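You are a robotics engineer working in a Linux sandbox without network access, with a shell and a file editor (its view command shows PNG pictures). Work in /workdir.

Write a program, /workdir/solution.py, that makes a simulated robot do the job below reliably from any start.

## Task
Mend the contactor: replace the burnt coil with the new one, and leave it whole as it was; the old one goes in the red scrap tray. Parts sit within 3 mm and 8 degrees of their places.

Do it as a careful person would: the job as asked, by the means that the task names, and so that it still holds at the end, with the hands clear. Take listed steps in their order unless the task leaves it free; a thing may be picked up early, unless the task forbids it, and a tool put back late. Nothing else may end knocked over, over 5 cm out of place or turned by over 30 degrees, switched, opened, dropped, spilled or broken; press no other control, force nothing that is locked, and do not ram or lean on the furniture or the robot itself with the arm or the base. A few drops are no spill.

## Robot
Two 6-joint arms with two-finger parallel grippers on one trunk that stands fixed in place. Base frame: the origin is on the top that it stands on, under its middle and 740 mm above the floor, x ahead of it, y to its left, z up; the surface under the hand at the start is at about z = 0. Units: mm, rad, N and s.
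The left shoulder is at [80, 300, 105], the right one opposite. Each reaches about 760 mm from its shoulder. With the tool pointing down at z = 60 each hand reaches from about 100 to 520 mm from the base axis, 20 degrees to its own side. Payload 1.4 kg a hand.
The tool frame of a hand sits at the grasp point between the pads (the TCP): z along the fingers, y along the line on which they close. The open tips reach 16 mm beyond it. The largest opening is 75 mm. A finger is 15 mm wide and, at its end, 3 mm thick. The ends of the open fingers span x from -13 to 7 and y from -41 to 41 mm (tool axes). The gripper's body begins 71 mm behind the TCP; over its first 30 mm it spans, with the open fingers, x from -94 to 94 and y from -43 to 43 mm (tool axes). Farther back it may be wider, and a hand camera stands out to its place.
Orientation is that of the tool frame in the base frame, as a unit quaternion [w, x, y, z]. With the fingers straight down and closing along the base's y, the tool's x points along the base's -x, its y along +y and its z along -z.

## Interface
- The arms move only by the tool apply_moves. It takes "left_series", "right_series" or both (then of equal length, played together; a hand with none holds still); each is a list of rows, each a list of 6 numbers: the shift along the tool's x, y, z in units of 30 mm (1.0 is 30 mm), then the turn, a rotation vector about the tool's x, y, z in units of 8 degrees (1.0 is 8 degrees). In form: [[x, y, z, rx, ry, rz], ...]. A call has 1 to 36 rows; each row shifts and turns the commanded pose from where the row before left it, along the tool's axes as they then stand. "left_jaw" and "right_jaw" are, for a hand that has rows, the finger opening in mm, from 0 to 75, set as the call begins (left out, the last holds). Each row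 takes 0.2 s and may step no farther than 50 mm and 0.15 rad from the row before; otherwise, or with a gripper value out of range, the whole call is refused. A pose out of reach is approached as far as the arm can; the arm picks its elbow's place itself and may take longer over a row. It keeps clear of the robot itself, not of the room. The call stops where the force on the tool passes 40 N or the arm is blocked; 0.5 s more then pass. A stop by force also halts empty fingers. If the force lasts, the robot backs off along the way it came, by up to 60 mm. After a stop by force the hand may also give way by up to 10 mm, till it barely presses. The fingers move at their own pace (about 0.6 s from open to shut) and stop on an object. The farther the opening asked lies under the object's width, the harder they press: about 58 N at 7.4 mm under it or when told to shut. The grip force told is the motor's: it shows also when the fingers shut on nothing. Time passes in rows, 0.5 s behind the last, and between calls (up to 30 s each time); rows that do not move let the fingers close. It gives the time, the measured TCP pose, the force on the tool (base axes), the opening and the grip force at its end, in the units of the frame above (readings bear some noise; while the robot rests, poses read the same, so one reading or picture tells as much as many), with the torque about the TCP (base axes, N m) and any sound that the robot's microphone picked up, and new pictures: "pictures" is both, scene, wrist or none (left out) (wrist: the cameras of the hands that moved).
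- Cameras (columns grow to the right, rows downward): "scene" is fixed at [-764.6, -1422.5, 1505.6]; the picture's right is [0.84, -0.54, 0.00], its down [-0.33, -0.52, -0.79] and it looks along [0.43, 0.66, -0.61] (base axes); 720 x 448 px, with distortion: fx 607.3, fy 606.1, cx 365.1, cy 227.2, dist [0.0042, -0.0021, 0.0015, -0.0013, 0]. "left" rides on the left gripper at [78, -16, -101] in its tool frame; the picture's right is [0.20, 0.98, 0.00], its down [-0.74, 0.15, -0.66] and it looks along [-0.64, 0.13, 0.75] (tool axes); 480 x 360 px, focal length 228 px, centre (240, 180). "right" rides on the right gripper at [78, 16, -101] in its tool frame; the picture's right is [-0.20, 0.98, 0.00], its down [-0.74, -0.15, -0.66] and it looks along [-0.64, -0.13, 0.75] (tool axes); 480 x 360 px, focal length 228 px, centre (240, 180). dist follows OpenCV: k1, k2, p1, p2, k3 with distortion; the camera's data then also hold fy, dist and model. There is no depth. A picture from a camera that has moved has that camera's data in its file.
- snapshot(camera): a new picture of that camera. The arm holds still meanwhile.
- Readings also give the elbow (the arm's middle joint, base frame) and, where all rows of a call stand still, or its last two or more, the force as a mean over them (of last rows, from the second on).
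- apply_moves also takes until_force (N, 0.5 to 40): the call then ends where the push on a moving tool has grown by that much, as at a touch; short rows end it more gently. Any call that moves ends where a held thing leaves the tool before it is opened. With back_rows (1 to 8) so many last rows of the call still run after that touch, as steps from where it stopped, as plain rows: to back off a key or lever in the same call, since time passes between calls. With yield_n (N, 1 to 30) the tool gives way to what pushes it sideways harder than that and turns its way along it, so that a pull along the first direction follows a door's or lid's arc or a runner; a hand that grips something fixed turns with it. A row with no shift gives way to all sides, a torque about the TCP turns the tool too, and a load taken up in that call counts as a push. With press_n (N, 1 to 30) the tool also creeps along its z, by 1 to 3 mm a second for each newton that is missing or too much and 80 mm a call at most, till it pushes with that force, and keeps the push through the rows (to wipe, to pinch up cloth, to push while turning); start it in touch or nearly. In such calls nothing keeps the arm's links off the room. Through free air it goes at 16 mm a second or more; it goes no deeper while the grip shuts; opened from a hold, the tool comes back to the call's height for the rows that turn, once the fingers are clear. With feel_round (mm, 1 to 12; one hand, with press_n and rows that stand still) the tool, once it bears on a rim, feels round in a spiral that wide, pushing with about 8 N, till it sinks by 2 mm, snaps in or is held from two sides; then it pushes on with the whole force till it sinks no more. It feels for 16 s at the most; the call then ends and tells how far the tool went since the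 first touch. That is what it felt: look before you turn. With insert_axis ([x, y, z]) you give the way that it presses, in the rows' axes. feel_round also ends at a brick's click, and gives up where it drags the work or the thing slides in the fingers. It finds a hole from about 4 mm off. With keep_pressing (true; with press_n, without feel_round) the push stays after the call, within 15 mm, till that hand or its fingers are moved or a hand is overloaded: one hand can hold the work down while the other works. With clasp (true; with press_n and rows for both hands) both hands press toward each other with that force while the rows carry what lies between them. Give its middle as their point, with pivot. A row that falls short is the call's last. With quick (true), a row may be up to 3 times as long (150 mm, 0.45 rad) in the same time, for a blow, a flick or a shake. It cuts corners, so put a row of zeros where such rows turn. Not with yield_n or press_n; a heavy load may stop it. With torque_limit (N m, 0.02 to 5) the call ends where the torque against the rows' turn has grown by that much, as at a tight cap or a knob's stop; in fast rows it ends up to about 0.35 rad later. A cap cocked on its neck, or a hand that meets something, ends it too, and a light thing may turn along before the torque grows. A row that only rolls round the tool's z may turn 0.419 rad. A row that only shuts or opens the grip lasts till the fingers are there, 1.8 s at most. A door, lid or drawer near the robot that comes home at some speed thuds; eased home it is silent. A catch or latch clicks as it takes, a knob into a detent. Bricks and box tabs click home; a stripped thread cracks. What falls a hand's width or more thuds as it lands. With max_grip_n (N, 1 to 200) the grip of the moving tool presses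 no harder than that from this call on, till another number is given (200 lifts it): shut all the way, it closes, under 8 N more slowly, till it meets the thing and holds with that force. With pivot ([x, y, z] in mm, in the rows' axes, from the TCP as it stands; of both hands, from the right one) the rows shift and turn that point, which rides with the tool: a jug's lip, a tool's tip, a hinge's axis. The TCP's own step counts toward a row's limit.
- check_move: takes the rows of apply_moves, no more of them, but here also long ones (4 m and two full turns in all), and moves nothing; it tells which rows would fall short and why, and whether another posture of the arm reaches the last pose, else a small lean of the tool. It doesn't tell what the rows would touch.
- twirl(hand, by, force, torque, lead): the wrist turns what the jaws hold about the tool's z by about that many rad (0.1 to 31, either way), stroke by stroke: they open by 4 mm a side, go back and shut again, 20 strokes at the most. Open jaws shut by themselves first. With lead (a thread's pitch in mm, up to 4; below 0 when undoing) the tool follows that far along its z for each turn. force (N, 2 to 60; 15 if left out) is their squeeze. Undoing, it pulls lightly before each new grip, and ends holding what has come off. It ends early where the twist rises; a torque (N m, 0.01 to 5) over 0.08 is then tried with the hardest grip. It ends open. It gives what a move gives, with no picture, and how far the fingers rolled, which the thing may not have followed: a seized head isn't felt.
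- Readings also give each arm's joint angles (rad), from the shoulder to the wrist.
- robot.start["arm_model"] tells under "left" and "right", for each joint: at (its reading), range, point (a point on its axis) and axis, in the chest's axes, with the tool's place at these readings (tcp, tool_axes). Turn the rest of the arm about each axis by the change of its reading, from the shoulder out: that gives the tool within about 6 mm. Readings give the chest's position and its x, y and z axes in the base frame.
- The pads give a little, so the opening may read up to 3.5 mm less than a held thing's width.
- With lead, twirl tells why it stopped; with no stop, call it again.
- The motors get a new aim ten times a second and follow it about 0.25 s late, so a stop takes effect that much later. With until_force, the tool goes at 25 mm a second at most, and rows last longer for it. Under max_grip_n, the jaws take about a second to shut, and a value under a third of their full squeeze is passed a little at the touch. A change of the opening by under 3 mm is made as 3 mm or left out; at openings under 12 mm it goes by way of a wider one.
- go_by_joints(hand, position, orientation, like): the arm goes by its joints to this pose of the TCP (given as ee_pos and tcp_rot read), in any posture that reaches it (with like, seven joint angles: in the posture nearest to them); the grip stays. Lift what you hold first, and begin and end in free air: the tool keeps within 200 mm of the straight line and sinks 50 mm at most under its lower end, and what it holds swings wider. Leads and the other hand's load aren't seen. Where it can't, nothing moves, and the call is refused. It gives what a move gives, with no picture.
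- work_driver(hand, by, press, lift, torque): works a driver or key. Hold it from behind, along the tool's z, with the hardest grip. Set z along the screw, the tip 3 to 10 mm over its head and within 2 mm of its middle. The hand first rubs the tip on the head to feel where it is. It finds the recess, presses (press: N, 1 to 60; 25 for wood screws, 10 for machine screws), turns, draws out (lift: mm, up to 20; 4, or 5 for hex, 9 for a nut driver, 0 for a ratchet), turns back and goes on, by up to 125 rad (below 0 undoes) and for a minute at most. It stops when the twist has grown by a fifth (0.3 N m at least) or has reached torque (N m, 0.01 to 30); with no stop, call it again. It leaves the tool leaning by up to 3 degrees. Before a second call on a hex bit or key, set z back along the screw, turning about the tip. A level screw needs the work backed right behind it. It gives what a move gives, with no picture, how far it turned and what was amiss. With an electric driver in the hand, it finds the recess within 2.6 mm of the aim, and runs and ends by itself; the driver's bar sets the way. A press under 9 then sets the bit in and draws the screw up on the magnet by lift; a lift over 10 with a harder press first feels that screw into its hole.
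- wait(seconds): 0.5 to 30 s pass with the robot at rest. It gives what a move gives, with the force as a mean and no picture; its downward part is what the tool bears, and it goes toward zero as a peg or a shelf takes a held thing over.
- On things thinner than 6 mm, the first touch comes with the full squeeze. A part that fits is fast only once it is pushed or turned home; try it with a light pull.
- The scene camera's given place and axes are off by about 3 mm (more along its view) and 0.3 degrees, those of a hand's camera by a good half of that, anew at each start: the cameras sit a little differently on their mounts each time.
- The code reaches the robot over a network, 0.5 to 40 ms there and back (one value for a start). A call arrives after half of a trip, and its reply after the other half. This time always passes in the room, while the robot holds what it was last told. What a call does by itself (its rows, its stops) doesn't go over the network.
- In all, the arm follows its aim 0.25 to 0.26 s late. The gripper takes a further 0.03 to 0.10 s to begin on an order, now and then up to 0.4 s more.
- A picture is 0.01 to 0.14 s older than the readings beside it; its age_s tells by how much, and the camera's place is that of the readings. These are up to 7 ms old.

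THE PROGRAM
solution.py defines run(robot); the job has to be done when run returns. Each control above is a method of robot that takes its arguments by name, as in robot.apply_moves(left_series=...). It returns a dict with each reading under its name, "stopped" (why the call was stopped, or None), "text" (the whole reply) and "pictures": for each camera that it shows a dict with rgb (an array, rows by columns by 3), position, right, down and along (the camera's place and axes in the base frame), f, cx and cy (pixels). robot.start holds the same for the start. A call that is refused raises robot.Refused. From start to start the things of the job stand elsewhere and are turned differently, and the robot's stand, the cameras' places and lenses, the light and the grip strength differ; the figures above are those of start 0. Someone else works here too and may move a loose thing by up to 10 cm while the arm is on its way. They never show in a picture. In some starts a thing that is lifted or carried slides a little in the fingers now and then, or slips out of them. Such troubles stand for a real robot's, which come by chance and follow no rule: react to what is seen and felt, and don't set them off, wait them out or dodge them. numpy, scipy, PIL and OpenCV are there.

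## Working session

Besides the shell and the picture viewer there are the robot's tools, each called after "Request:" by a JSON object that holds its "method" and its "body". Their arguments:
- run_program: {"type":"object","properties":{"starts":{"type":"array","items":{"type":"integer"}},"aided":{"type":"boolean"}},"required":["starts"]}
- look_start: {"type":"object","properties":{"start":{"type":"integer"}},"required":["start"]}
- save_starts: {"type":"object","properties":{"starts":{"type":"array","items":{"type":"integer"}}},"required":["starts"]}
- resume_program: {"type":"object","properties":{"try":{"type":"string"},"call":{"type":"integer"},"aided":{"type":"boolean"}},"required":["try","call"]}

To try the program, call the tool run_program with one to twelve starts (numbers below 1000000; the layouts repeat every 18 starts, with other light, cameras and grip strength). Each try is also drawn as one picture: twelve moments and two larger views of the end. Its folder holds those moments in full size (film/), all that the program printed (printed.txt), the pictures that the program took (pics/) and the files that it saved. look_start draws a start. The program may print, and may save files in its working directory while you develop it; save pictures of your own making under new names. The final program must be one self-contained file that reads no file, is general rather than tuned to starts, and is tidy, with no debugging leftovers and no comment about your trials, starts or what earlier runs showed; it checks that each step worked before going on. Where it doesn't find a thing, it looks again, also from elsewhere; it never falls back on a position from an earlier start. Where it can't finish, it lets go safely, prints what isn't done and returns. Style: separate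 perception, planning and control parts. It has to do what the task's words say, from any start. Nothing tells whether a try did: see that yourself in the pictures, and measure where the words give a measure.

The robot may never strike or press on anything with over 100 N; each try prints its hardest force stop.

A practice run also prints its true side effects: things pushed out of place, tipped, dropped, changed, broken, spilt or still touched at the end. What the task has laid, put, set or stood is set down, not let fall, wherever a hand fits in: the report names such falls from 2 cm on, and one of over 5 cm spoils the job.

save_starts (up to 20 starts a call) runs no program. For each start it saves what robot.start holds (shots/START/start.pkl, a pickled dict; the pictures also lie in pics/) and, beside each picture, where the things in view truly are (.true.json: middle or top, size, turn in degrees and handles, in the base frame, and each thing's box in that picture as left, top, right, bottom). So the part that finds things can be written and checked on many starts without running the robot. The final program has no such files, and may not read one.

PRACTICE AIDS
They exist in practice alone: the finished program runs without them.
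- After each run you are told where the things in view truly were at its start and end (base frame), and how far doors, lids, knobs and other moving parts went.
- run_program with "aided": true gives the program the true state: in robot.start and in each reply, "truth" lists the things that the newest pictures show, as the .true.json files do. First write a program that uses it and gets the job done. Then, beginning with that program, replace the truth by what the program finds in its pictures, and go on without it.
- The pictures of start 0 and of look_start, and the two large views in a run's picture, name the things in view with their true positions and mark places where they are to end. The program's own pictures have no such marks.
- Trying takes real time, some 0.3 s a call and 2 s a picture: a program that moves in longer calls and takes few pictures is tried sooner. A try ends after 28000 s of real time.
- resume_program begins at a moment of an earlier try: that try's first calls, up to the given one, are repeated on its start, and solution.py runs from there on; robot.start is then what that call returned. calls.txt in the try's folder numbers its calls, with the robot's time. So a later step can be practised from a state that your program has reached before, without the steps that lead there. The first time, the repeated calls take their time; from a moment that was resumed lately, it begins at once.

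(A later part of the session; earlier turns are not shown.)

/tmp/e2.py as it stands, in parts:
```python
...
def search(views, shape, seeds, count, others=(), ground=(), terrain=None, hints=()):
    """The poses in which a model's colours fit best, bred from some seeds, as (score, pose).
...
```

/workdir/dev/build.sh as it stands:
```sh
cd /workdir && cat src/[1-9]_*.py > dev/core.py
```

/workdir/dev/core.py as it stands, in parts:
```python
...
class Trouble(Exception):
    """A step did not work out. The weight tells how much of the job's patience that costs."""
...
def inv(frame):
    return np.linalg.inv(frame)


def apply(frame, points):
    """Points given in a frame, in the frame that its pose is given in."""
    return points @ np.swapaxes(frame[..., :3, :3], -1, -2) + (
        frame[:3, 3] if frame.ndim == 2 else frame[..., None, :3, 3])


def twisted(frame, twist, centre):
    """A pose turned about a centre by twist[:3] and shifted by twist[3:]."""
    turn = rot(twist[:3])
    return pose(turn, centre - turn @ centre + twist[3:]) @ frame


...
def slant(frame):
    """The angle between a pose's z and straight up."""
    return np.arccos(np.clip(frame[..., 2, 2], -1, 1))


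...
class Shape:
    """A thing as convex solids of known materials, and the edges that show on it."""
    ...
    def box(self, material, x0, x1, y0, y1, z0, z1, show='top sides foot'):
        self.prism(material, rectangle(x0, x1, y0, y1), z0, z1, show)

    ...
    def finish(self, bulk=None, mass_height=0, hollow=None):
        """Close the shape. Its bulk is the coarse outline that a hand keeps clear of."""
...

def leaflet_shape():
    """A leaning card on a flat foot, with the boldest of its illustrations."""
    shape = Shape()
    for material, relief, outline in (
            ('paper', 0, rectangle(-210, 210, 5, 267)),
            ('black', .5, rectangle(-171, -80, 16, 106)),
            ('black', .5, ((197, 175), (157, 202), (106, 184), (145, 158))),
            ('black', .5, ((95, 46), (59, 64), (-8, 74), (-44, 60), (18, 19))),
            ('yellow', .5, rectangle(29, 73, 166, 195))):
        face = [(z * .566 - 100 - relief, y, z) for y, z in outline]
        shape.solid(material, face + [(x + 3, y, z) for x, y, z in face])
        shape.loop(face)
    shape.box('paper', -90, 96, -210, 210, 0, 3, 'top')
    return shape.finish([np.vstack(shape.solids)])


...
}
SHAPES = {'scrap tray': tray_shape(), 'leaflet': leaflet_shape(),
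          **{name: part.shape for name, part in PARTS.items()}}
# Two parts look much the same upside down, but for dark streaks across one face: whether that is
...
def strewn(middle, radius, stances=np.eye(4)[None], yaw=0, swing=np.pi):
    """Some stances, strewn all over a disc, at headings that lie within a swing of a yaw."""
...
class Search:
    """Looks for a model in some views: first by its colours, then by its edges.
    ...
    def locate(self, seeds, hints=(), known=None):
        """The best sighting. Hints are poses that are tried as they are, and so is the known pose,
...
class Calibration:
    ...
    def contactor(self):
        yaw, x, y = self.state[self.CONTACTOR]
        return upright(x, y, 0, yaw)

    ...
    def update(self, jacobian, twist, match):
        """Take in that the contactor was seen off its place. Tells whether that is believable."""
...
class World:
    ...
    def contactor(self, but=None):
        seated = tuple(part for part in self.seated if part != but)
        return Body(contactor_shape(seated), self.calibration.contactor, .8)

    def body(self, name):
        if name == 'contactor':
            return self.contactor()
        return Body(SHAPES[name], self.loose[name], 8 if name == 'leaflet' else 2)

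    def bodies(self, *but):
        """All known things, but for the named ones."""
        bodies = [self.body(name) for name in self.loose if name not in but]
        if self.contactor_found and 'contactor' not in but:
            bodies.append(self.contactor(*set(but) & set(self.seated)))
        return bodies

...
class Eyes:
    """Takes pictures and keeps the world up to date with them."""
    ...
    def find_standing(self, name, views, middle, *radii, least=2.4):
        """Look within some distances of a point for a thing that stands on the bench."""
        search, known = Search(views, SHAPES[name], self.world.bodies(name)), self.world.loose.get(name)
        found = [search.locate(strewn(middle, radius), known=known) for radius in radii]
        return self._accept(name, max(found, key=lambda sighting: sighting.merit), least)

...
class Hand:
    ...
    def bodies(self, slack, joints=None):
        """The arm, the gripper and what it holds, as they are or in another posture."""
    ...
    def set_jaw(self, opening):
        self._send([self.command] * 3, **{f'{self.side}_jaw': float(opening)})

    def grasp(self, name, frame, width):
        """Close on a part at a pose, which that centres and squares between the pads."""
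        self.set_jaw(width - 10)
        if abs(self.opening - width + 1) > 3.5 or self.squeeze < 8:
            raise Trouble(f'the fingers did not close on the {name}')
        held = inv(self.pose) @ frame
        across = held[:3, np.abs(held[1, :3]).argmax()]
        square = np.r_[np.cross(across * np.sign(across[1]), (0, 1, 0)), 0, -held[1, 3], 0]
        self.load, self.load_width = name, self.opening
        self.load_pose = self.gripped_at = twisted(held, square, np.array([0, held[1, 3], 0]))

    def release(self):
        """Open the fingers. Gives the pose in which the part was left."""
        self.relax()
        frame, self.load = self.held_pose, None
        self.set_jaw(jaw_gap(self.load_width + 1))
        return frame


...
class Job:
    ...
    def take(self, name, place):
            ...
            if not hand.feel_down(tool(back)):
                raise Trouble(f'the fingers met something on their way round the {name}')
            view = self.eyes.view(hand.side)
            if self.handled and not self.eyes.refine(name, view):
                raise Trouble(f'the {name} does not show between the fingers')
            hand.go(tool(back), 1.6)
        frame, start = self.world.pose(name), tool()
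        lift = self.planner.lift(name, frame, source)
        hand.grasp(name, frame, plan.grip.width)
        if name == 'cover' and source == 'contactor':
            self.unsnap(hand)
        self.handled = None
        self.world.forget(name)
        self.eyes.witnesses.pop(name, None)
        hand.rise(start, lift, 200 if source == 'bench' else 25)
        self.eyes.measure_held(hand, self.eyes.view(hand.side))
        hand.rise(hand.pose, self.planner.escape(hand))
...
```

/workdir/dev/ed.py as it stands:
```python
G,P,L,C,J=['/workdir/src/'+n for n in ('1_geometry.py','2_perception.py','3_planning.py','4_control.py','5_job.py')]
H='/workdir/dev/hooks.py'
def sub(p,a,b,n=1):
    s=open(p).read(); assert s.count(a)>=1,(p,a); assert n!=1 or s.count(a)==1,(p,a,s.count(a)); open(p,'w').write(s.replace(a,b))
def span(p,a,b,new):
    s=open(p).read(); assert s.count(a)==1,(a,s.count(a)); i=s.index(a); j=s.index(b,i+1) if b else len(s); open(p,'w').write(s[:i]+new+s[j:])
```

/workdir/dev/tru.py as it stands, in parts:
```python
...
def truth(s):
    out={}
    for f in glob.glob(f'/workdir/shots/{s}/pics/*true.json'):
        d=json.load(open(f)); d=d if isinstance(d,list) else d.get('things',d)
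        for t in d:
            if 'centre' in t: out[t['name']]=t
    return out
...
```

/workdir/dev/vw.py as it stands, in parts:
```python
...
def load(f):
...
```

```bash
cd /workdir; cat dev/vw.py dev/ov.py; ls runs | tail -14; grep -n "locate\|TROUBLE\|hunt" runs/027_start66/log.txt | cut -c1-210 | head -60
```

```text
"""load saved views"""
import sys,pickle,glob,types; sys.path.insert(0,'/workdir/dev')
import numpy as np, cv2, core as c
NAMES={'cover':'contactor cover','armature':'steel armature','scrap tray':'red scrap tray','leaflet':'contactor leaflet'}
def load(f):
    d=pickle.load(open(f,'rb')); pic=dict(d['pic']); pic['rgb']=cv2.imdecode(pic.pop('png'),1)
    bl=[]
    for planes,mats,T,slack,names in d['blockers']:
        sh=c.SHAPES[names[0]] if names else types.SimpleNamespace(planes=planes,materials=mats)
        bl.append(c.Body(sh,T,slack))
    v=c.View(pic,d['camera'],bl,d['doubt']); v.anchored=d['anchored']; v.side=f.split('_')[-1][:-4]
    w=d['world']
    for k,val in vars(c.World()).items():
        if not hasattr(w,k): setattr(w,k,val)
    return v,w,d['hands'],d['truth']
def hand(hs,side):
    T,op,load,lp=hs[side]; return types.SimpleNamespace(pose=T,opening=op,load=load,load_pose=lp,side=side)
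import sys,glob,cv2,numpy as np
# usage: ov.py run pattern [pattern...] [-cN] [-kSCALE]
run=sys.argv[1]; cols=2; k=1; pats=[]
for a in sys.argv[2:]:
    if a.startswith('-c'): cols=int(a[2:])
    elif a.startswith('-k'): k=float(a[2:])
    else: pats.append(a)
d=f'/workdir/runs/{run}' if not run.startswith('/') else run
fs=[f for p in pats for f in sorted(glob.glob(f'{d}/ov/{p}*'))]
ims=[]
for f in fs:
    im=cv2.imread(f); im=cv2.resize(im,(int(960*k),int(720*k)),interpolation=cv2.INTER_AREA)
    cv2.putText(im,f.split('/')[-1][:-4],(5,18),0,.55,(255,255,255),2); ims.append(im)
while len(ims)%cols: ims.append(ims[0]*0)
cv2.imwrite('/tmp/v.png',np.vstack([np.hstack(ims[i:i+cols]) for i in range(0,len(ims),cols)]))
print(len(fs))
026_start43
026_start50
027_start54
027_start55
027_start58
027_start59
027_start61
027_start62
027_start65
027_start66
027_start68
027_start69
027_start70
027_start71
2:[  0 t   0.0]    locate leaflet standing r329 merit 6.9 score 2.49 q 0.79 n 348 [411.2  -59.64   2.06] yaw -6.0 tilt 1.8 up [-0.03  0.02  1.  ] ERR [-5.   4.   2.5] yaw 2.0 4.2s
11:[  5 t  11.2]    locate contactor standing r379 merit 6.4 score 5.50 q 0.75 n 189 [ 188.91 -101.71   -1.62] yaw 0.4 tilt 0.2 up [0. 0. 1.]  6.7s
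15:[  5 t  11.2]    locate leaflet standing r329 merit 6.5 score 3.32 q 0.72 n 374 [404.65 -65.36   2.36] yaw -7.9 tilt 0.8 up [-0.01 -0.    1.  ] ERR [-12.3   0.5   2.9] yaw -0.4 4.5s
16:[  5 t  11.2]    locate scrap tray standing r419 merit 6.2 score 1.98 q 0.92 n 94 [ 219.05 -374.24   -0.3 ] yaw 0.5 tilt 0.1 up [-0.  0.  1.] ERR [-2.8 -2.7 -0.3] yaw 0.0 3.4s
17:[  5 t  11.2]    locate new coil standing r419 merit 5.4 score 2.80 q 0.60 n 124 [172.22  58.8   -0.26] yaw 139.0 tilt 0.1 up [-0.  0.  1.] ERR [ 1.1  1.8 -0.2] yaw -0.4 3.4s
107:[ 45 t 113.6]        locate cover standing r25 merit 5.7 score 1.47 q 0.79 n 241 [230.07 203.64   2.62] yaw 60.2 tilt 0.8 up [0.01 0.   1.  ] ERR [2.3 1.2 2.7] yaw -0.1 1.9s
108:[ 45 t 113.6]        locate cover standing r159 merit 5.6 score 1.41 q 0.79 n 241 [230.09 203.65   2.62] yaw 60.2 tilt 0.8 up [0.01 0.   1.  ] ERR [2.3 1.3 2.7] yaw -0.1 1.4s
175:[ 70 t 162.0]        locate contact carrier standing r25 merit 5.1 score 1.37 q 0.67 n 310 [ 200.03 -219.5     0.58] yaw 90.2 tilt 0.1 up [0. 0. 1.] ERR [ 0.5 -1.7 -0.2] yaw -0.1 1.7s
176:[ 70 t 162.0]        locate contact carrier standing r159 merit 5.1 score 1.37 q 0.67 n 310 [ 200.03 -219.5     0.58] yaw 90.2 tilt 0.1 up [0. 0. 1.] ERR [ 0.5 -1.7 -0.2] yaw -0.1 1.0s
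223:[ 86 t 194.5]          TROUBLE Trouble('the armature slipped out of the fingers')
233:[ 89 t 198.7]  > hunt armature
251:[ 96 t 209.8]    locate new coil standing r40 merit 4.9 score 3.12 q 0.52 n 96 [171.38  63.74  -0.08] yaw 140.1 tilt 0.1 up [ 0. -0.  1.] ERR [-1.1  3.4 -0. ] yaw 0.7 1.5s
252:[ 96 t 209.8]    locate new coil standing r129 merit 4.9 score 3.09 q 0.52 n 96 [171.38  63.82  -0.11] yaw 140.3 tilt 0.1 up [ 0. -0.  1.] ERR [-1.1  3.5 -0. ] yaw 0.9 1.7s
253:[ 96 t 209.8]    locate contact carrier standing r40 merit 4.8 score 1.63 q 0.59 n 232 [ 201.28 -217.7    -0.55] yaw 90.1 tilt 0.1 up [-0. -0.  1.] ERR [ 1.9  0.9 -1.3] yaw -0.3 2.0s
254:[ 96 t 209.8]    locate contact carrier standing r129 merit 4.9 score 1.73 q 0.59 n 232 [ 201.29 -217.7    -0.56] yaw -89.9 tilt 0.1 up [0. 0. 1.] ERR [ 1.9  0.9 -1.3] yaw -0.3 1.8s
255:[ 96 t 209.8]    locate armature fallen r228 merit 2.7 score 0.40 q 0.46 n 146 [ 119.43 -120.47    8.46] yaw -90.0 tilt 8.6 up [-0.03 -0.15  0.99] ERR [-156.7  129.2    7.6] yaw 2.6 7.3s
274:[104 t 242.2]    locate new coil standing r40 merit 3.8 score 1.56 q 0.50 n 85 [173.25  63.92   0.2 ] yaw -39.6 tilt 0.1 up [-0.  0.  1.] ERR [-1.7  3.6  0.3] yaw 1.1 0.8s
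275:[104 t 242.2]    locate new coil standing r129 merit 3.7 score 1.52 q 0.50 n 85 [173.22  63.85   0.23] yaw 140.4 tilt 0.1 up [ 0. -0.  1.] ERR [-1.7  3.6  0.3] yaw 1.1 1.0s
276:[104 t 242.2]    locate contact carrier standing r40 merit 5.2 score 2.86 q 0.60 n 90 [ 201.14 -219.81    0.15] yaw 89.8 tilt 0.1 up [0. 0. 1.] ERR [-0.3 -1.3 -0.6] yaw -0.5 1.7s
277:[104 t 242.2]    locate contact carrier standing r129 merit 5.2 score 2.68 q 0.60 n 91 [ 201.11 -219.81    0.14] yaw 89.6 tilt 0.1 up [0. 0. 1.] ERR [-0.4 -1.3 -0.6] yaw -0.7 1.5s
278:[104 t 242.2]    locate armature fallen r228 merit 2.6 score 0.32 q 0.44 n 201 [116.71 -71.75   9.32] yaw -90.8 tilt 84.4 up [-0.02 -0.99  0.1 ] ERR [-151.8  178.1   -1.6] yaw 1.9 6.7s
297:[112 t 271.7]    locate contact carrier standing r40 merit 2.7 score 0.53 q 0.89 n 21 [ 201.32 -217.74    0.05] yaw 90.0 tilt 0.0 up [-0. -0.  1.] ERR [ 0.6 -0.1 -0.7] yaw -0.6 0.5s
298:[112 t 271.7]    locate contact carrier standing r129 merit 2.5 score 0.30 q 0.89 n 21 [ 201.35 -217.74    0.03] yaw 89.9 tilt 0.0 up [-0. -0.  1.] ERR [ 0.6 -0.1 -0.7] yaw -0.6 0.8s
299:[112 t 271.7]    locate armature fallen r228 merit 4.0 score 1.02 q 0.59 n 148 [ 282.13 -248.     22.08] yaw -91.6 tilt 0.1 up [-0. -0. -1.] ERR [ 2.1 -0.1 -1.2] yaw 0.8 6.2s
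305:[112 t 271.7]          TROUBLE Trouble('no hand can take the armature to the bench')
313:[114 t 286.5]  > hunt armature
331:[121 t 296.4]    locate scrap tray standing r40 merit 6.4 score 2.50 q 0.84 n 105 [ 220.96 -373.45   -0.14] yaw 0.6 tilt 0.1 up [-0. -0.  1.] ERR [-3.  -6.  -0.1] yaw 0.1 3.0s
332:[121 t 296.4]    locate scrap tray standing r129 merit 6.4 score 2.50 q 0.84 n 105 [ 220.96 -373.45   -0.14] yaw 0.6 tilt 0.1 up [-0. -0.  1.] ERR [-3.  -6.  -0.1] yaw 0.1 2.9s
333:[121 t 296.4]    locate contact carrier standing r40 merit 5.7 score 2.10 q 0.75 n 116 [ 201.85 -217.46   -0.08] yaw 90.8 tilt 0.1 up [ 0. -0.  1.] ERR [ 1.2  0.2 -0.8] yaw 0.3 2.2s
334:[121 t 296.4]    locate contact carrier standing r129 merit 5.8 score 2.22 q 0.76 n 117 [ 201.86 -217.47   -0.11] yaw -89.1 tilt 0.1 up [-0.  0.  1.] ERR [ 1.2  0.1 -0.9] yaw 0.4 1.8s
335:[121 t 296.4]    locate armature fallen r228 merit 3.0 score 1.07 q 0.37 n 211 [ 278.14 -250.64   22.09] yaw 90.7 tilt 0.1 up [ 0.  0. -1.] ERR [-1.7 -2.7 -1.2] yaw 3.2 6.2s
355:[130 t 334.9]    locate scrap tray standing r40 merit 6.7 score 3.74 q 0.87 n 123 [ 227.56 -368.11   -2.11] yaw 0.6 tilt 0.1 up [-0. -0.  1.] ERR [ 3.3 -0.6 -2.1] yaw 0.1 2.4s
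356:[130 t 334.9]    locate scrap tray standing r129 merit 6.3 score 4.04 q 0.71 n 249 [ 225.83 -371.02   -3.26] yaw 0.0 tilt 1.1 up [-0.    0.02  1.  ] ERR [ 1.5 -3.9 -3.3] yaw -0.5 2.7s
357:[130 t 334.9]    locate contact carrier standing r40 merit 4.1 score 1.28 q 0.53 n 218 [ 201.99 -218.05   -0.88] yaw 90.0 tilt 0.1 up [-0. -0.  1.] ERR [ 1.1 -0.3 -1.6] yaw -0.5 2.4s
358:[130 t 334.9]    locate contact carrier standing r129 merit 3.7 score 0.94 q 0.53 n 218 [ 201.99 -218.04   -0.89] yaw 90.0 tilt 0.1 up [-0. -0.  1.] ERR [ 1.1 -0.3 -1.6] yaw -0.5 2.2s
359:[130 t 334.9]    locate armature fallen r228 merit 3.2 score 0.86 q 0.47 n 150 [ 280.89 -247.8    22.65] yaw 89.4 tilt 0.1 up [-0. -0. -1.] ERR [ 0.7  0.2 -0.6] yaw 1.9 7.2s
378:[138 t 369.1]    locate contact carrier standing r40 merit 4.0 score 0.88 q 0.64 n 134 [ 202.1  -218.68   -0.59] yaw -89.9 tilt 0.1 up [-0.  0.  1.] ERR [ 1.  -1.1 -1.3] yaw -0.5 1.6s
379:[138 t 369.1]    locate contact carrier standing r129 merit 4.0 score 0.82 q 0.64 n 134 [ 202.1  -218.67   -0.59] yaw 90.1 tilt 0.1 up [ 0. -0.  1.] ERR [ 1.  -1.1 -1.3] yaw -0.5 1.6s
380:[138 t 369.1]    locate armature fallen r228 merit 2.5 score 0.44 q 0.68 n 31 [ 128.34 -109.28   12.1 ] yaw -89.9 tilt 29.5 up [0.06 0.49 0.87] ERR [-156.2  140.7    9.9] yaw 2.5 5.8s
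399:[146 t 395.4]    locate scrap tray standing r40 merit 7.0 score 3.44 q 0.90 n 148 [ 224.93 -367.24   -1.71] yaw 0.7 tilt 0.1 up [0. 0. 1.] ERR [ 0.6  0.1 -1.7] yaw 0.2 2.8s
400:[146 t 395.4]    locate scrap tray standing r129 merit 7.0 score 3.44 q 0.90 n 148 [ 224.94 -367.22   -1.68] yaw 0.7 tilt 0.0 up [0. 0. 1.] ERR [ 0.6  0.2 -1.7] yaw 0.2 3.0s
401:[146 t 395.4]    locate contact carrier standing r40 merit 5.5 score 2.44 q 0.60 n 169 [ 200.81 -219.22   -0.16] yaw -89.6 tilt 0.1 up [-0. -0.  1.] ERR [-0.1 -1.6 -0.9] yaw -0.1 1.6s
402:[146 t 395.4]    locate contact carrier standing r129 merit 5.5 score 2.44 q 0.60 n 169 [ 200.82 -219.22   -0.16] yaw 90.4 tilt 0.1 up [0. 0. 1.] ERR [-0.  -1.6 -0.9] yaw -0.1 1.7s
403:[146 t 395.4]    locate armature fallen r228 merit 4.8 score 2.36 q 0.50 n 131 [ 495.67 -539.05   23.16] yaw -95.9 tilt 0.0 up [-0.  0. -1.] ERR [ 212.8 -293.1   -0.1] yaw -3.4 5.7s
420:[150 t 421.2]          locate armature fallen r30 merit 4.1 score 2.55 q 0.30 n 280 [ 496.71 -537.89   21.59] yaw -96.8 tilt 0.2 up [-0.  0. -1.] ERR [ 213.8 -292.    -1.7] yaw -4.3 3.1s
433:[153 t 427.3]          locate armature fallen r30 merit 4.1 score 2.49 q 0.30 n 233 [ 497.79 -541.66    2.35] yaw 83.1 tilt 0.2 up [-0. -0.  1.] ERR [ 214.8 -295.7    1.6] yaw -4.4 3.5s
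434:[153 t 427.3]          locate armature fallen r30 merit 3.2 score 1.63 q 0.33 n 129 [ 500.17 -536.28   -0.13] yaw 84.3 tilt 8.5 up [ 0.14 -0.03  0.99] ERR [ 216.8 -292.    -1. ] yaw -3.2 2.0s
447:[156 t 436.5]          locate armature fallen r30 merit 4.1 score 3.08 q 0.30 n 239 [ 496.89 -539.09   -0.78] yaw 81.9 tilt 8.2 up [ 0.14 -0.01  0.99] ERR [ 213.7 -294.8   -1.6] yaw -5.7 3.3s
457:[160 t 444.7]      TROUBLE Trouble('the fingers met something on their way round the armature')
466:[162 t 447.6]  > hunt armature
484:[169 t 457.2]    locate armature fallen r228 merit 4.5 score 4.55 q 0.36 n 256 [ 521.15 -535.62    8.11] yaw 174.4 tilt 82.8 up [-0.01  0.99  0.12] ERR [ 239.5 -278.8   -2.5] yaw -3.1 5.3s
501:[173 t 468.7]          locate armature fallen r30 merit 4.8 score 3.92 q 0.41 n 439 [ 526.55 -520.     19.05] yaw -4.2 tilt 77.6 up [ 0.02 -0.98  0.21] ERR [ 244.7 -263.4    9.5] yaw -1.8 4.7s
514:[176 t 476.7]          locate armature fallen r30 merit 4.7 score 3.53 q 0.40 n 461 [ 526.59 -517.61   15.05] yaw -1.1 tilt 75.5 up [ 0.04 -0.97  0.25] ERR [ 244.1 -261.1    5.9] yaw 1.4 4.8s
537:[186 t 494.9]        TROUBLE Trouble('the fingers did not close on the armature')
547:[189 t 500.3]  > hunt armature
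565:[196 t 510.0]    locate armature fallen r228 merit 4.5 score 4.96 q 0.38 n 242 [ 527.17 -520.29    2.94] yaw 175.2 tilt 4.2 up [-0.01 -0.07  1.  ] ERR [ 244.2 -275.5    2.2] yaw -2.3 4.1s
619:[214 t 553.4]          locate scrap tray standing r25 merit 5.6 score 1.27 q 0.80 n 313 [ 221.4  -370.9    -2.55] yaw 0.2 tilt 0.3 up [-0.   -0.01  1.  ] ERR [-2.6 -3.2 -2.6] yaw -0.4 1.3s
620:[214 t 553.4]          locate scrap tray standing r159 merit 5.6 score 1.27 q 0.80 n 313 [ 221.4  -370.9    -2.55] yaw 0.2 tilt 0.3 up [-0.   -0.01  1.  ] ERR [-2.6 -3.2 -2.6] yaw -0.4 1.4s
640:[225 t 575.4]        locate burnt coil fallen r33 merit 5.1 score 1.73 q 0.64 n 191 [ 221.04 -370.98    1.95] yaw 91.2 tilt 0.4 up [-0.01 -0.    1.  ] ERR [-1.  -3.3 -1. ] yaw -0.3 3.2s
658:[230 t 589.8]          locate new coil standing r25 merit 4.5 score 1.61 q 0.54 n 246 [172.72  62.91   0.69] yaw -40.6 tilt 0.1 up [ 0. -0.  1.] ERR [-0.5  1.9  0.8] yaw -0.1 0.6s
```

```bash
cd /workdir/dev; ls ../runs/027_start66/ov | awk -F_ '$1>=140 && $1<=200' | tr '\n' ' '; python ov.py 027_start66 146_loc_arm 150_loc 169_loc_arm 173_loc -c2 -k0.7
```

```text
142_view_right.jpg 145_view_right.jpg 146_loc_armature_228.jpg 146_loc_contact_carrier_129.jpg 146_loc_contact_carrier_40.jpg 146_loc_scrap_tray_129.jpg 146_loc_scrap_tray_40.jpg 146_view_scene.jpg 150_loc_armature_30.jpg 150_view_right.jpg 153_loc_armature_30.jpg 153_view_right.jpg 156_loc_armature_30.jpg 156_view_right.jpg 165_view_right.jpg 168_view_right.jpg 169_loc_armature_228.jpg 169_view_scene.jpg 173_loc_armature_30.jpg 173_view_right.jpg 176_loc_armature_30.jpg 176_view_right.jpg 180_refine_armature.jpg 180_view_right.jpg 184_refine_armature.jpg 184_view_right.jpg 192_view_right.jpg 195_view_right.jpg 196_loc_armature_228.jpg 196_view_scene.jpg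 4
```

View /tmp/v.png

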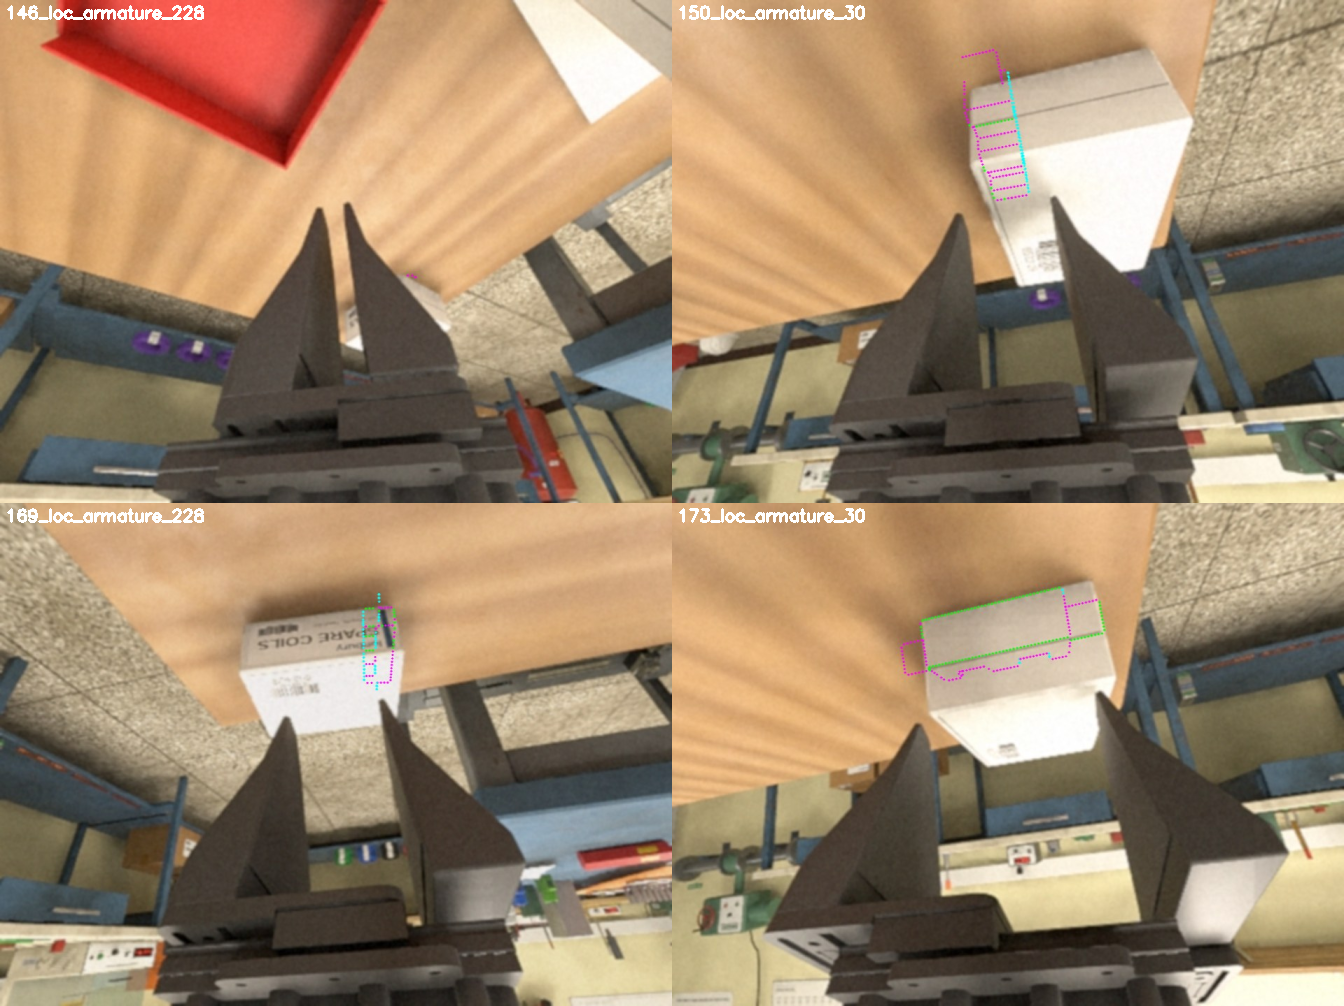

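```bash
cd /workdir/dev; cp core.py core_027.py; cat > t.py <<'E'
from ed import *
span(C,"    def grasp(self, name, frame, width):","    def release(self):",'''    def grasp(self, name, frame, grip):
        """Close on a part at a pose, which that centres and squares between the pads."""
        self.set_jaw(grip.width - 10)
        if abs(self.opening - grip.width + 1) > 3.5 or self.squeeze < 8:
            raise Trouble(f'the fingers did not close on the {name}')
        held = inv(self.pose) @ frame
        _, across, _, middle = (held @ grip.pose)[:3].T
        square = np.r_[np.cross(across * np.sign(across[1]), (0, 1, 0)), 0, -middle[1], 0]
        self.load, self.load_width = name, self.opening
        self.load_pose = self.gripped_at = twisted(held, square, middle)

''')
sub(J,"hand.grasp(name, frame, plan.grip.width)","hand.grasp(name, frame, plan.grip)")
sub(G,'''def leaflet_shape():''','''def carton_shape():
    shape = Shape()
    shape.box('paper', -55, 55, -40, 40, 0, 50)
    return shape.finish()


def leaflet_shape():''')
sub(G,"'leaflet': leaflet_shape(),\n","'leaflet': leaflet_shape(), 'carton': carton_shape(),\n")
E
python t.py; sh build.sh; cat > t3.py <<'E'
import pickle,sys,glob,time,numpy as np
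import core as c, vw
from core import *
np.set_printoptions(precision=1,suppress=True,linewidth=200)
_loc=Search.locate; last=[]
def loc(*a,**k):
    r=_loc(*a,**k); last[:]=[r]; return r
Search.locate=loc
for d in sorted(f for g in sys.argv[1:] for f in glob.glob('/workdir/runs/'+g)):
    fs=sorted(glob.glob(d+'/vw/*.pkl'),key=lambda f:int(f.split('/')[-1].split('_')[0]))
    k=[j for j,f in enumerate(fs) if 'scene' in f and int(f.split('/')[-1].split('_')[0])<16][-1]
    n=fs[k].split('/')[-1].split('_')[0]
    V=[vw.load(f'{d}/vw/{n}_{cam}.pkl') for cam in ('scene','left','right')]
    w=vw.load(fs[k+4])[1]; C=pickle.load(open(fs[-1],'rb'))['C']
    e=Eyes(None,w,{}); t0=time.time()
    ok=e.find_standing('carton',[v[0] for v in V],w.calibration.contactor[:3,3],650,least=0)
    s=last[0]
    print(d[14:],int(d.split('start')[1])%18,f'm{s.merit:.1f} s{s.score:.1f} q{s.match.quality:.2f} n{s.match.support:.0f}',(inv(w.calibration.contactor)@s.match.pose)[:3,3],f'{time.time()-t0:.0f}s',flush=True)
E
export OMP_NUM_THREADS=1 OPENBLAS_NUM_THREADS=1; python t3.py '025*' '023*' > /tmp/a.txt & python t3.py '027*' '024*' > /tmp/b.txt; wait; cat /tmp/a.txt /tmp/b.txt
```

```text
023_start0 0 m5.4 s2.6 q0.68 n74 [ 327.1 -472.    -3.7] 3s
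023_start10 10 m4.5 s3.0 q0.44 n90 [ 433.9 -338.1    0.4] 3s
023_start13 13 m5.5 s3.6 q0.68 n88 [ 331.9 -466.2   -2.3] 3s
023_start14 14 m4.7 s2.1 q0.58 n90 [ 333.3 -481.1   -3.1] 3s
023_start15 15 m4.9 s3.3 q0.53 n90 [423.1 436.1   2.9] 3s
023_start17 17 m4.0 s2.7 q0.31 n135 [416.9  59.6   0.4] 3s
023_start3 3 m5.7 s3.7 q0.65 n138 [ 317.6 -469.    -7. ] 3s
023_start4 4 m2.9 s1.5 q0.32 n84 [ 356.2 -506.4   -1.1] 2s
023_start5 5 m4.8 s2.3 q0.65 n53 [442.8 385.8   0.2] 3s
023_start6 6 m5.8 s4.7 q0.72 n95 [ 318.8 -465.8   -2.8] 3s
023_start7 7 m4.1 s1.6 q0.59 n67 [ 436.1 -377.3    1.7] 2s
023_start8 8 m5.6 s3.8 q0.69 n92 [ 330.4 -474.3   -4.3] 2s
025_start0 0 m5.6 s2.6 q0.71 n77 [ 326.4 -471.7   -5.3] 2s
025_start10 10 m4.4 s3.1 q0.40 n99 [ 440.2 -333.8   -1.9] 3s
025_start15 15 m4.8 s3.7 q0.56 n68 [437.5 422.1   0.6] 3s
025_start17 17 m4.2 s2.6 q0.35 n139 [429.2  55.4   0.2] 3s
025_start2 2 m5.8 s3.9 q0.69 n115 [ 334.5 -464.1   -5.5] 3s
025_start20 2 m5.4 s4.8 q0.65 n90 [ 326.2 -471.1   -2.4] 3s
025_start25 7 m5.0 s2.0 q0.71 n70 [ 316.  -475.5   -1.8] 2s
024_start1 1 m5.7 s5.4 q0.74 n75 [ 322.7 -473.6   -2.6] 4sTraceback (most recent call last):
  File "/workdir/dev/t3.py", line 13, in <module>
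    V=[vw.load(f'{d}/vw/{n}_{cam}.pkl') for cam in ('scene','left','right')]
       ~~~~~~~^^^^^^^^^^^^^^^^^^^^^^^^^
  File "/workdir/dev/vw.py", line 6, in load
    d=pickle.load(open(f,'rb')); pic=dict(d['pic']); pic['rgb']=cv2.imdecode(pic.pop('png'),1)
                  ~~~~^^^^^^^^
FileNotFoundError: [Errno 2] No such file or directory: '/workdir/runs/024_start11/vw/013_left.pkl'
Traceback (most recent call last):
  File "/workdir/dev/t3.py", line 13, in <module>
    V=[vw.load(f'{d}/vw/{n}_{cam}.pkl') for cam in ('scene','left','right')]
       ~~~~~~~^^^^^^^^^^^^^^^^^^^^^^^^^
  File "/workdir/dev/vw.py", line 6, in load
    d=pickle.load(open(f,'rb')); pic=dict(d['pic']); pic['rgb']=cv2.imdecode(pic.pop('png'),1)
                  ~~~~^^^^^^^^
FileNotFoundError: [Errno 2] No such file or directory: '/workdir/runs/025_start29/vw/013_left.pkl'
```

```bash
cd /workdir/dev; cat > t3.py <<'E'
"""every look of every hunt for a pale part: the part against the carton"""
import pickle,sys,glob,re,time,numpy as np
import core as c, vw
from core import *
np.set_printoptions(precision=0,suppress=True,linewidth=200)
num=lambda f:int(f.split('/')[-1].split('_')[0])
for d in sorted(f for g in sys.argv[1:] for f in glob.glob('/workdir/runs/'+g)):
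    F=sorted(glob.glob(d+'/vw/*.pkl'),key=num)
    for l in open(d+'/log.txt'):
        m=re.match(r'\[ *(\d+) .*locate (cover|armature) fallen r(\d\d\d) ',l)
        if not m: continue
        n,name=int(m[1]),m[2]
        fs=[f for f in F if n-9<num(f)<=n][-3:]
        V=[vw.load(f) for f in fs]; w=V[-1][1]; views=[V[-1][0]]+[v[0] for v in V[:-1]][::-1]; truth={}
        for v in V: truth.update(v[3])
        C=pickle.load(open(fs[-1],'rb'))['C']
        point=np.array([float(x) for x in re.search(r' n \d+ \[([^\]]*)\]',l)[1].split()])
        leaflet=[w.body(t) for t in {'leaflet'}&set(w.loose)]; ground=[b._replace(slack=0) for b in w.bodies(name,'leaflet')]
        sh=SHAPES[name]; st=np.array([s for s in sh.stances if s[2,:2].sum()>=0])
        a=Search(views,sh,leaflet,ground).locate(strewn(point,120,st))
        b=Search(views,SHAPES['carton'],leaflet,ground).locate(strewn(apply(a.match.pose,sh.centre),70))
        def err(s,shape,t):
            t=truth.get(t)
            return '?' if not t else f"{np.linalg.norm(apply(inv(w.calibration.contactor)@s.match.pose,shape.centre)-apply(inv(C),np.array(t['centre']))):.0f}/t{t.get('tilt')}"
        print(d[14:],n,name,*[f'| m{s.merit:.1f} s{s.score:.1f} q{s.match.quality:.2f} n{s.match.support:.0f} tilt{np.degrees(slant(s.match.pose)):.0f} err {err(s,shape,t)}' for s,shape,t in((a,sh,vw.NAMES[name]),(b,SHAPES['carton'],'parts box'))],flush=True)
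E
export OMP_NUM_THREADS=1 OPENBLAS_NUM_THREADS=1; python t3.py '026*' > /tmp/a.txt & python t3.py '027*' > /tmp/b.txt; wait; cat /tmp/a.txt /tmp/b.txt
```

```text
026_start19 104 cover | m6.3 s6.4 q0.67 n590 tilt90 err 4/t90 | m5.3 s5.4 q0.49 n496 tilt3 err 721/t0
026_start19 164 cover | m5.8 s5.6 q0.58 n611 tilt90 err 3/t90 | m5.1 s5.4 q0.46 n457 tilt179 err 896/t0
026_start19 219 armature | m5.8 s2.3 q0.66 n242 tilt2 err 1/t0 | m-9.0 s-9.0 q0.00 n0 tilt0 err 750/t0
026_start22 193 armature | m5.5 s2.9 q0.56 n266 tilt180 err 2/t180 | m-9.0 s-9.0 q0.00 n0 tilt0 err 808/t0
026_start22 529 armature | m5.6 s2.6 q0.56 n333 tilt177 err 1/t177 | m-9.0 s-9.0 q0.00 n0 tilt0 err 804/t0
026_start26 42 cover | m5.0 s3.7 q0.43 n613 tilt1 err 22/t180 | m4.9 s2.6 q0.43 n445 tilt13 err ?
026_start30 42 cover | m5.0 s3.7 q0.46 n258 tilt88 err 341/t142 | m6.1 s3.5 q0.68 n226 tilt180 err 9/t0
026_start31 96 armature | m5.6 s5.5 q0.57 n349 tilt180 err 1/t180 | m-9.0 s-9.0 q0.00 n0 tilt0 err ?
026_start31 155 armature | m5.9 s5.7 q0.63 n272 tilt178 err 1/t180 | m-9.0 s-9.0 q0.00 n0 tilt0 err ?
026_start34 388 armature | m5.8 s5.5 q0.61 n281 tilt0 err 4/t0 | m-9.0 s-9.0 q0.00 n0 tilt0 err 769/t0
026_start43 200 armature | m5.7 s3.7 q0.60 n229 tilt155 err 1/t180 | m-9.0 s-9.0 q0.00 n0 tilt0 err 737/t0
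026_start43 292 armature | m6.1 s5.5 q0.67 n282 tilt180 err ? | m-9.0 s-9.0 q0.00 n0 tilt0 err ?
026_start50 213 armature | m6.1 s5.4 q0.65 n297 tilt0 err 1/t0 | m-9.0 s-9.0 q0.00 n0 tilt0 err ?
027_start54 99 armature | m5.9 s5.3 q0.64 n249 tilt84 err 2/t81 | m-9.0 s-9.0 q0.00 n0 tilt0 err 757/t0
027_start54 161 armature | m5.4 s4.9 q0.55 n263 tilt90 err 0/t90 | m-9.0 s-9.0 q0.00 n0 tilt0 err ?
027_start58 102 armature | m4.5 s4.3 q0.37 n289 tilt92 err 8/t90 | m-9.0 s-9.0 q0.00 n0 tilt0 err 809/t0
027_start58 150 armature | m5.4 s4.4 q0.54 n272 tilt90 err 3/t90 | m-9.0 s-9.0 q0.00 n0 tilt0 err 806/t0
027_start59 46 cover | m6.7 s3.3 q0.75 n447 tilt1 err 4/t0 | m2.4 s0.7 q0.30 n351 tilt174 err ?
027_start62 176 armature | m4.6 s3.3 q0.40 n227 tilt0 err 4/t174 | m-9.0 s-9.0 q0.00 n0 tilt0 err ?
027_start62 203 armature | m5.4 s2.5 q0.55 n202 tilt90 err 1/t90 | m1.3 s-0.3 q0.37 n84 tilt3 err ?
027_start66 96 armature | m2.3 s0.2 q0.41 n176 tilt57 err 203/t180 | m1.4 s-0.0 q0.28 n168 tilt174 err ?
027_start66 104 armature | m2.5 s0.3 q0.42 n240 tilt3 err 228/t180 | m-9.0 s-9.0 q0.00 n0 tilt0 err 773/t0
027_start66 112 armature | m4.0 s1.1 q0.60 n147 tilt180 err 2/t180 | m2.5 s0.0 q0.61 n61 tilt33 err 401/t0
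027_start66 121 armature | m3.5 s1.0 q0.48 n161 tilt180 err 3/t180 | m2.3 s0.0 q0.45 n175 tilt177 err 424/t0
027_start66 130 armature | m3.0 s0.8 q0.46 n108 tilt90 err 5/t180 | m1.6 s0.0 q0.30 n205 tilt3 err 407/t0
027_start66 138 armature | m2.3 s0.4 q0.56 n41 tilt88 err 247/t180 | m1.4 s-0.2 q0.38 n71 tilt92 err 663/t0
027_start66 146 armature | m4.5 s3.8 q0.43 n116 tilt90 err 363/t180 | m5.9 s3.0 q0.64 n216 tilt180 err 4/t0
027_start66 169 armature | m4.5 s4.5 q0.37 n259 tilt83 err 367/t180 | m6.1 s5.1 q0.64 n418 tilt179 err 5/t0
027_start66 196 armature | m4.6 s4.9 q0.39 n251 tilt6 err 368/t180 | m6.4 s5.4 q0.69 n458 tilt180 err 5/t0
027_start66 272 armature | m4.9 s4.5 q0.45 n256 tilt90 err 370/t180 | m6.0 s6.3 q0.62 n419 tilt180 err 7/t0
027_start66 295 armature | m4.3 s4.9 q0.34 n231 tilt90 err 370/t180 | m6.0 s6.2 q0.63 n433 tilt180 err 8/t0
027_start66 309 armature | m5.1 s4.6 q0.48 n265 tilt90 err 371/t180 | m6.1 s6.3 q0.64 n437 tilt1 err 8/t0
027_start66 333 armature | m4.5 s4.6 q0.37 n236 tilt4 err 364/t180 | m6.1 s5.3 q0.64 n436 tilt1 err 7/t0
027_start66 354 armature | m4.5 s4.6 q0.38 n246 tilt90 err 368/t180 | m5.9 s6.4 q0.61 n409 tilt0 err 7/t0
027_start66 378 armature | m4.3 s4.9 q0.33 n254 tilt180 err 372/t180 | m5.7 s5.5 q0.57 n406 tilt179 err 8/t0
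027_start66 401 armature | m5.0 s4.5 q0.47 n279 tilt180 err 374/t180 | m6.0 s5.5 q0.63 n448 tilt1 err 7/t0
027_start66 419 armature | m4.6 s4.8 q0.39 n203 tilt90 err 368/t180 | m5.9 s6.3 q0.61 n390 tilt1 err 8/t0
027_start66 437 armature | m4.4 s4.3 q0.36 n175 tilt2 err 472/t180 | m6.3 s6.1 q0.67 n472 tilt178 err 8/t0
027_start68 47 cover | m6.5 s5.1 q0.70 n613 tilt89 err 8/t89 | m5.8 s4.1 q0.58 n492 tilt176 err ?
027_start68 70 cover | m7.1 s5.4 q0.80 n554 tilt90 err 1/t90 | m6.0 s4.3 q0.63 n405 tilt180 err ?
027_start68 151 armature | m5.8 s5.0 q0.61 n280 tilt0 err 4/t0 | m-9.0 s-9.0 q0.00 n0 tilt0 err ?
027_start70 407 cover | m4.7 s3.5 q0.40 n326 tilt90 err 15/t180 | m4.1 s2.6 q0.29 n321 tilt179 err 102/t0
```

```bash
cd /workdir/dev; cat show.py raw.py; ls ../runs/027_start70/vw | awk -F_ '$1>=400 && $1<=430' | tr '\n' ' '; ls ../runs/026_start26/vw | awk -F_ '$1>=35 && $1<=70' | tr '\n' ' '; cat > t.py <<'E'
import vw,cv2,numpy as np,glob,sys
ims=[]
for run,ns in (('027_start70',(403,406,411,414)),('026_start26',(38,41))):
    for n in ns:
        for f in glob.glob(f'/workdir/runs/{run}/vw/{n:03d}_*.pkl'):
            v=vw.load(f)[0]; ims.append(cv2.resize(v.image[...,::-1].astype('uint8'),(660,495)))
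while len(ims)%2: ims.append(ims[0]*0)
cv2.imwrite('/tmp/v.png',np.vstack([np.hstack(ims[i:i+2]) for i in range(0,len(ims),2)]))
E
python t.py
```

```text
import cv2,numpy as np
import core as c
def draw(view,items,k=2,g=.85):
    im=cv2.resize(view.image[:,:,::-1].clip(0,255),None,fx=k,fy=k,interpolation=cv2.INTER_CUBIC).clip(0,255); im=(255*(im/255.)**g).astype(np.uint8)
    for shape,T,others in items:
        P,nor,w,m=c.edge_points(view,shape,T,others)
        if not len(P): continue
        u=view.project(P)[0]; off,st=c.edge_evidence(view,u,nor,m,1.5); q=(st*np.exp(-.5*(off/.7)**2)).max(1)
        for p,a,b in zip(u,q,w): cv2.circle(im,tuple(((p+.5)*k*8-4).astype(int)),8,(255,255,0) if b<1 else (0,255,0) if a>.4 else (255,0,255),-1,cv2.LINE_AA,3)
    return im
def sheet(ims,cols,out='/tmp/v.png'):
    ims=list(ims)
    while len(ims)%cols: ims.append(ims[0]*0)
    cv2.imwrite(out,np.vstack([np.hstack(ims[i:i+cols]) for i in range(0,len(ims),cols)]))
"""raw.py run n... : montage of saved raw views"""
import sys,glob,pickle,cv2,numpy as np
run=glob.glob('/workdir/runs/'+sys.argv[1])[0]; ims=[]
for n in sys.argv[2:]:
    for f in sorted(glob.glob(f'{run}/vw/{int(n):03d}_*.pkl')):
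        d=pickle.load(open(f,'rb')); im=cv2.imdecode(d['pic']['png'],1)[:,:,::-1].copy()
        im=cv2.resize(im,(600,450),interpolation=cv2.INTER_CUBIC); cv2.putText(im,f.split('/')[-1][:-4],(5,20),0,.6,(0,0,255),2); ims.append(im)
while len(ims)%3: ims.append(np.zeros_like(ims[0]))
cv2.imwrite('/tmp/v.png',np.vstack([np.hstack(ims[i:i+3]) for i in range(0,len(ims),3)]))
403_right.pkl 406_right.pkl 407_scene.pkl 411_right.pkl 416_right.pkl 420_right.pkl 423_right.pkl 426_right.pkl 038_right.pkl 041_right.pkl 042_scene.pkl 
```

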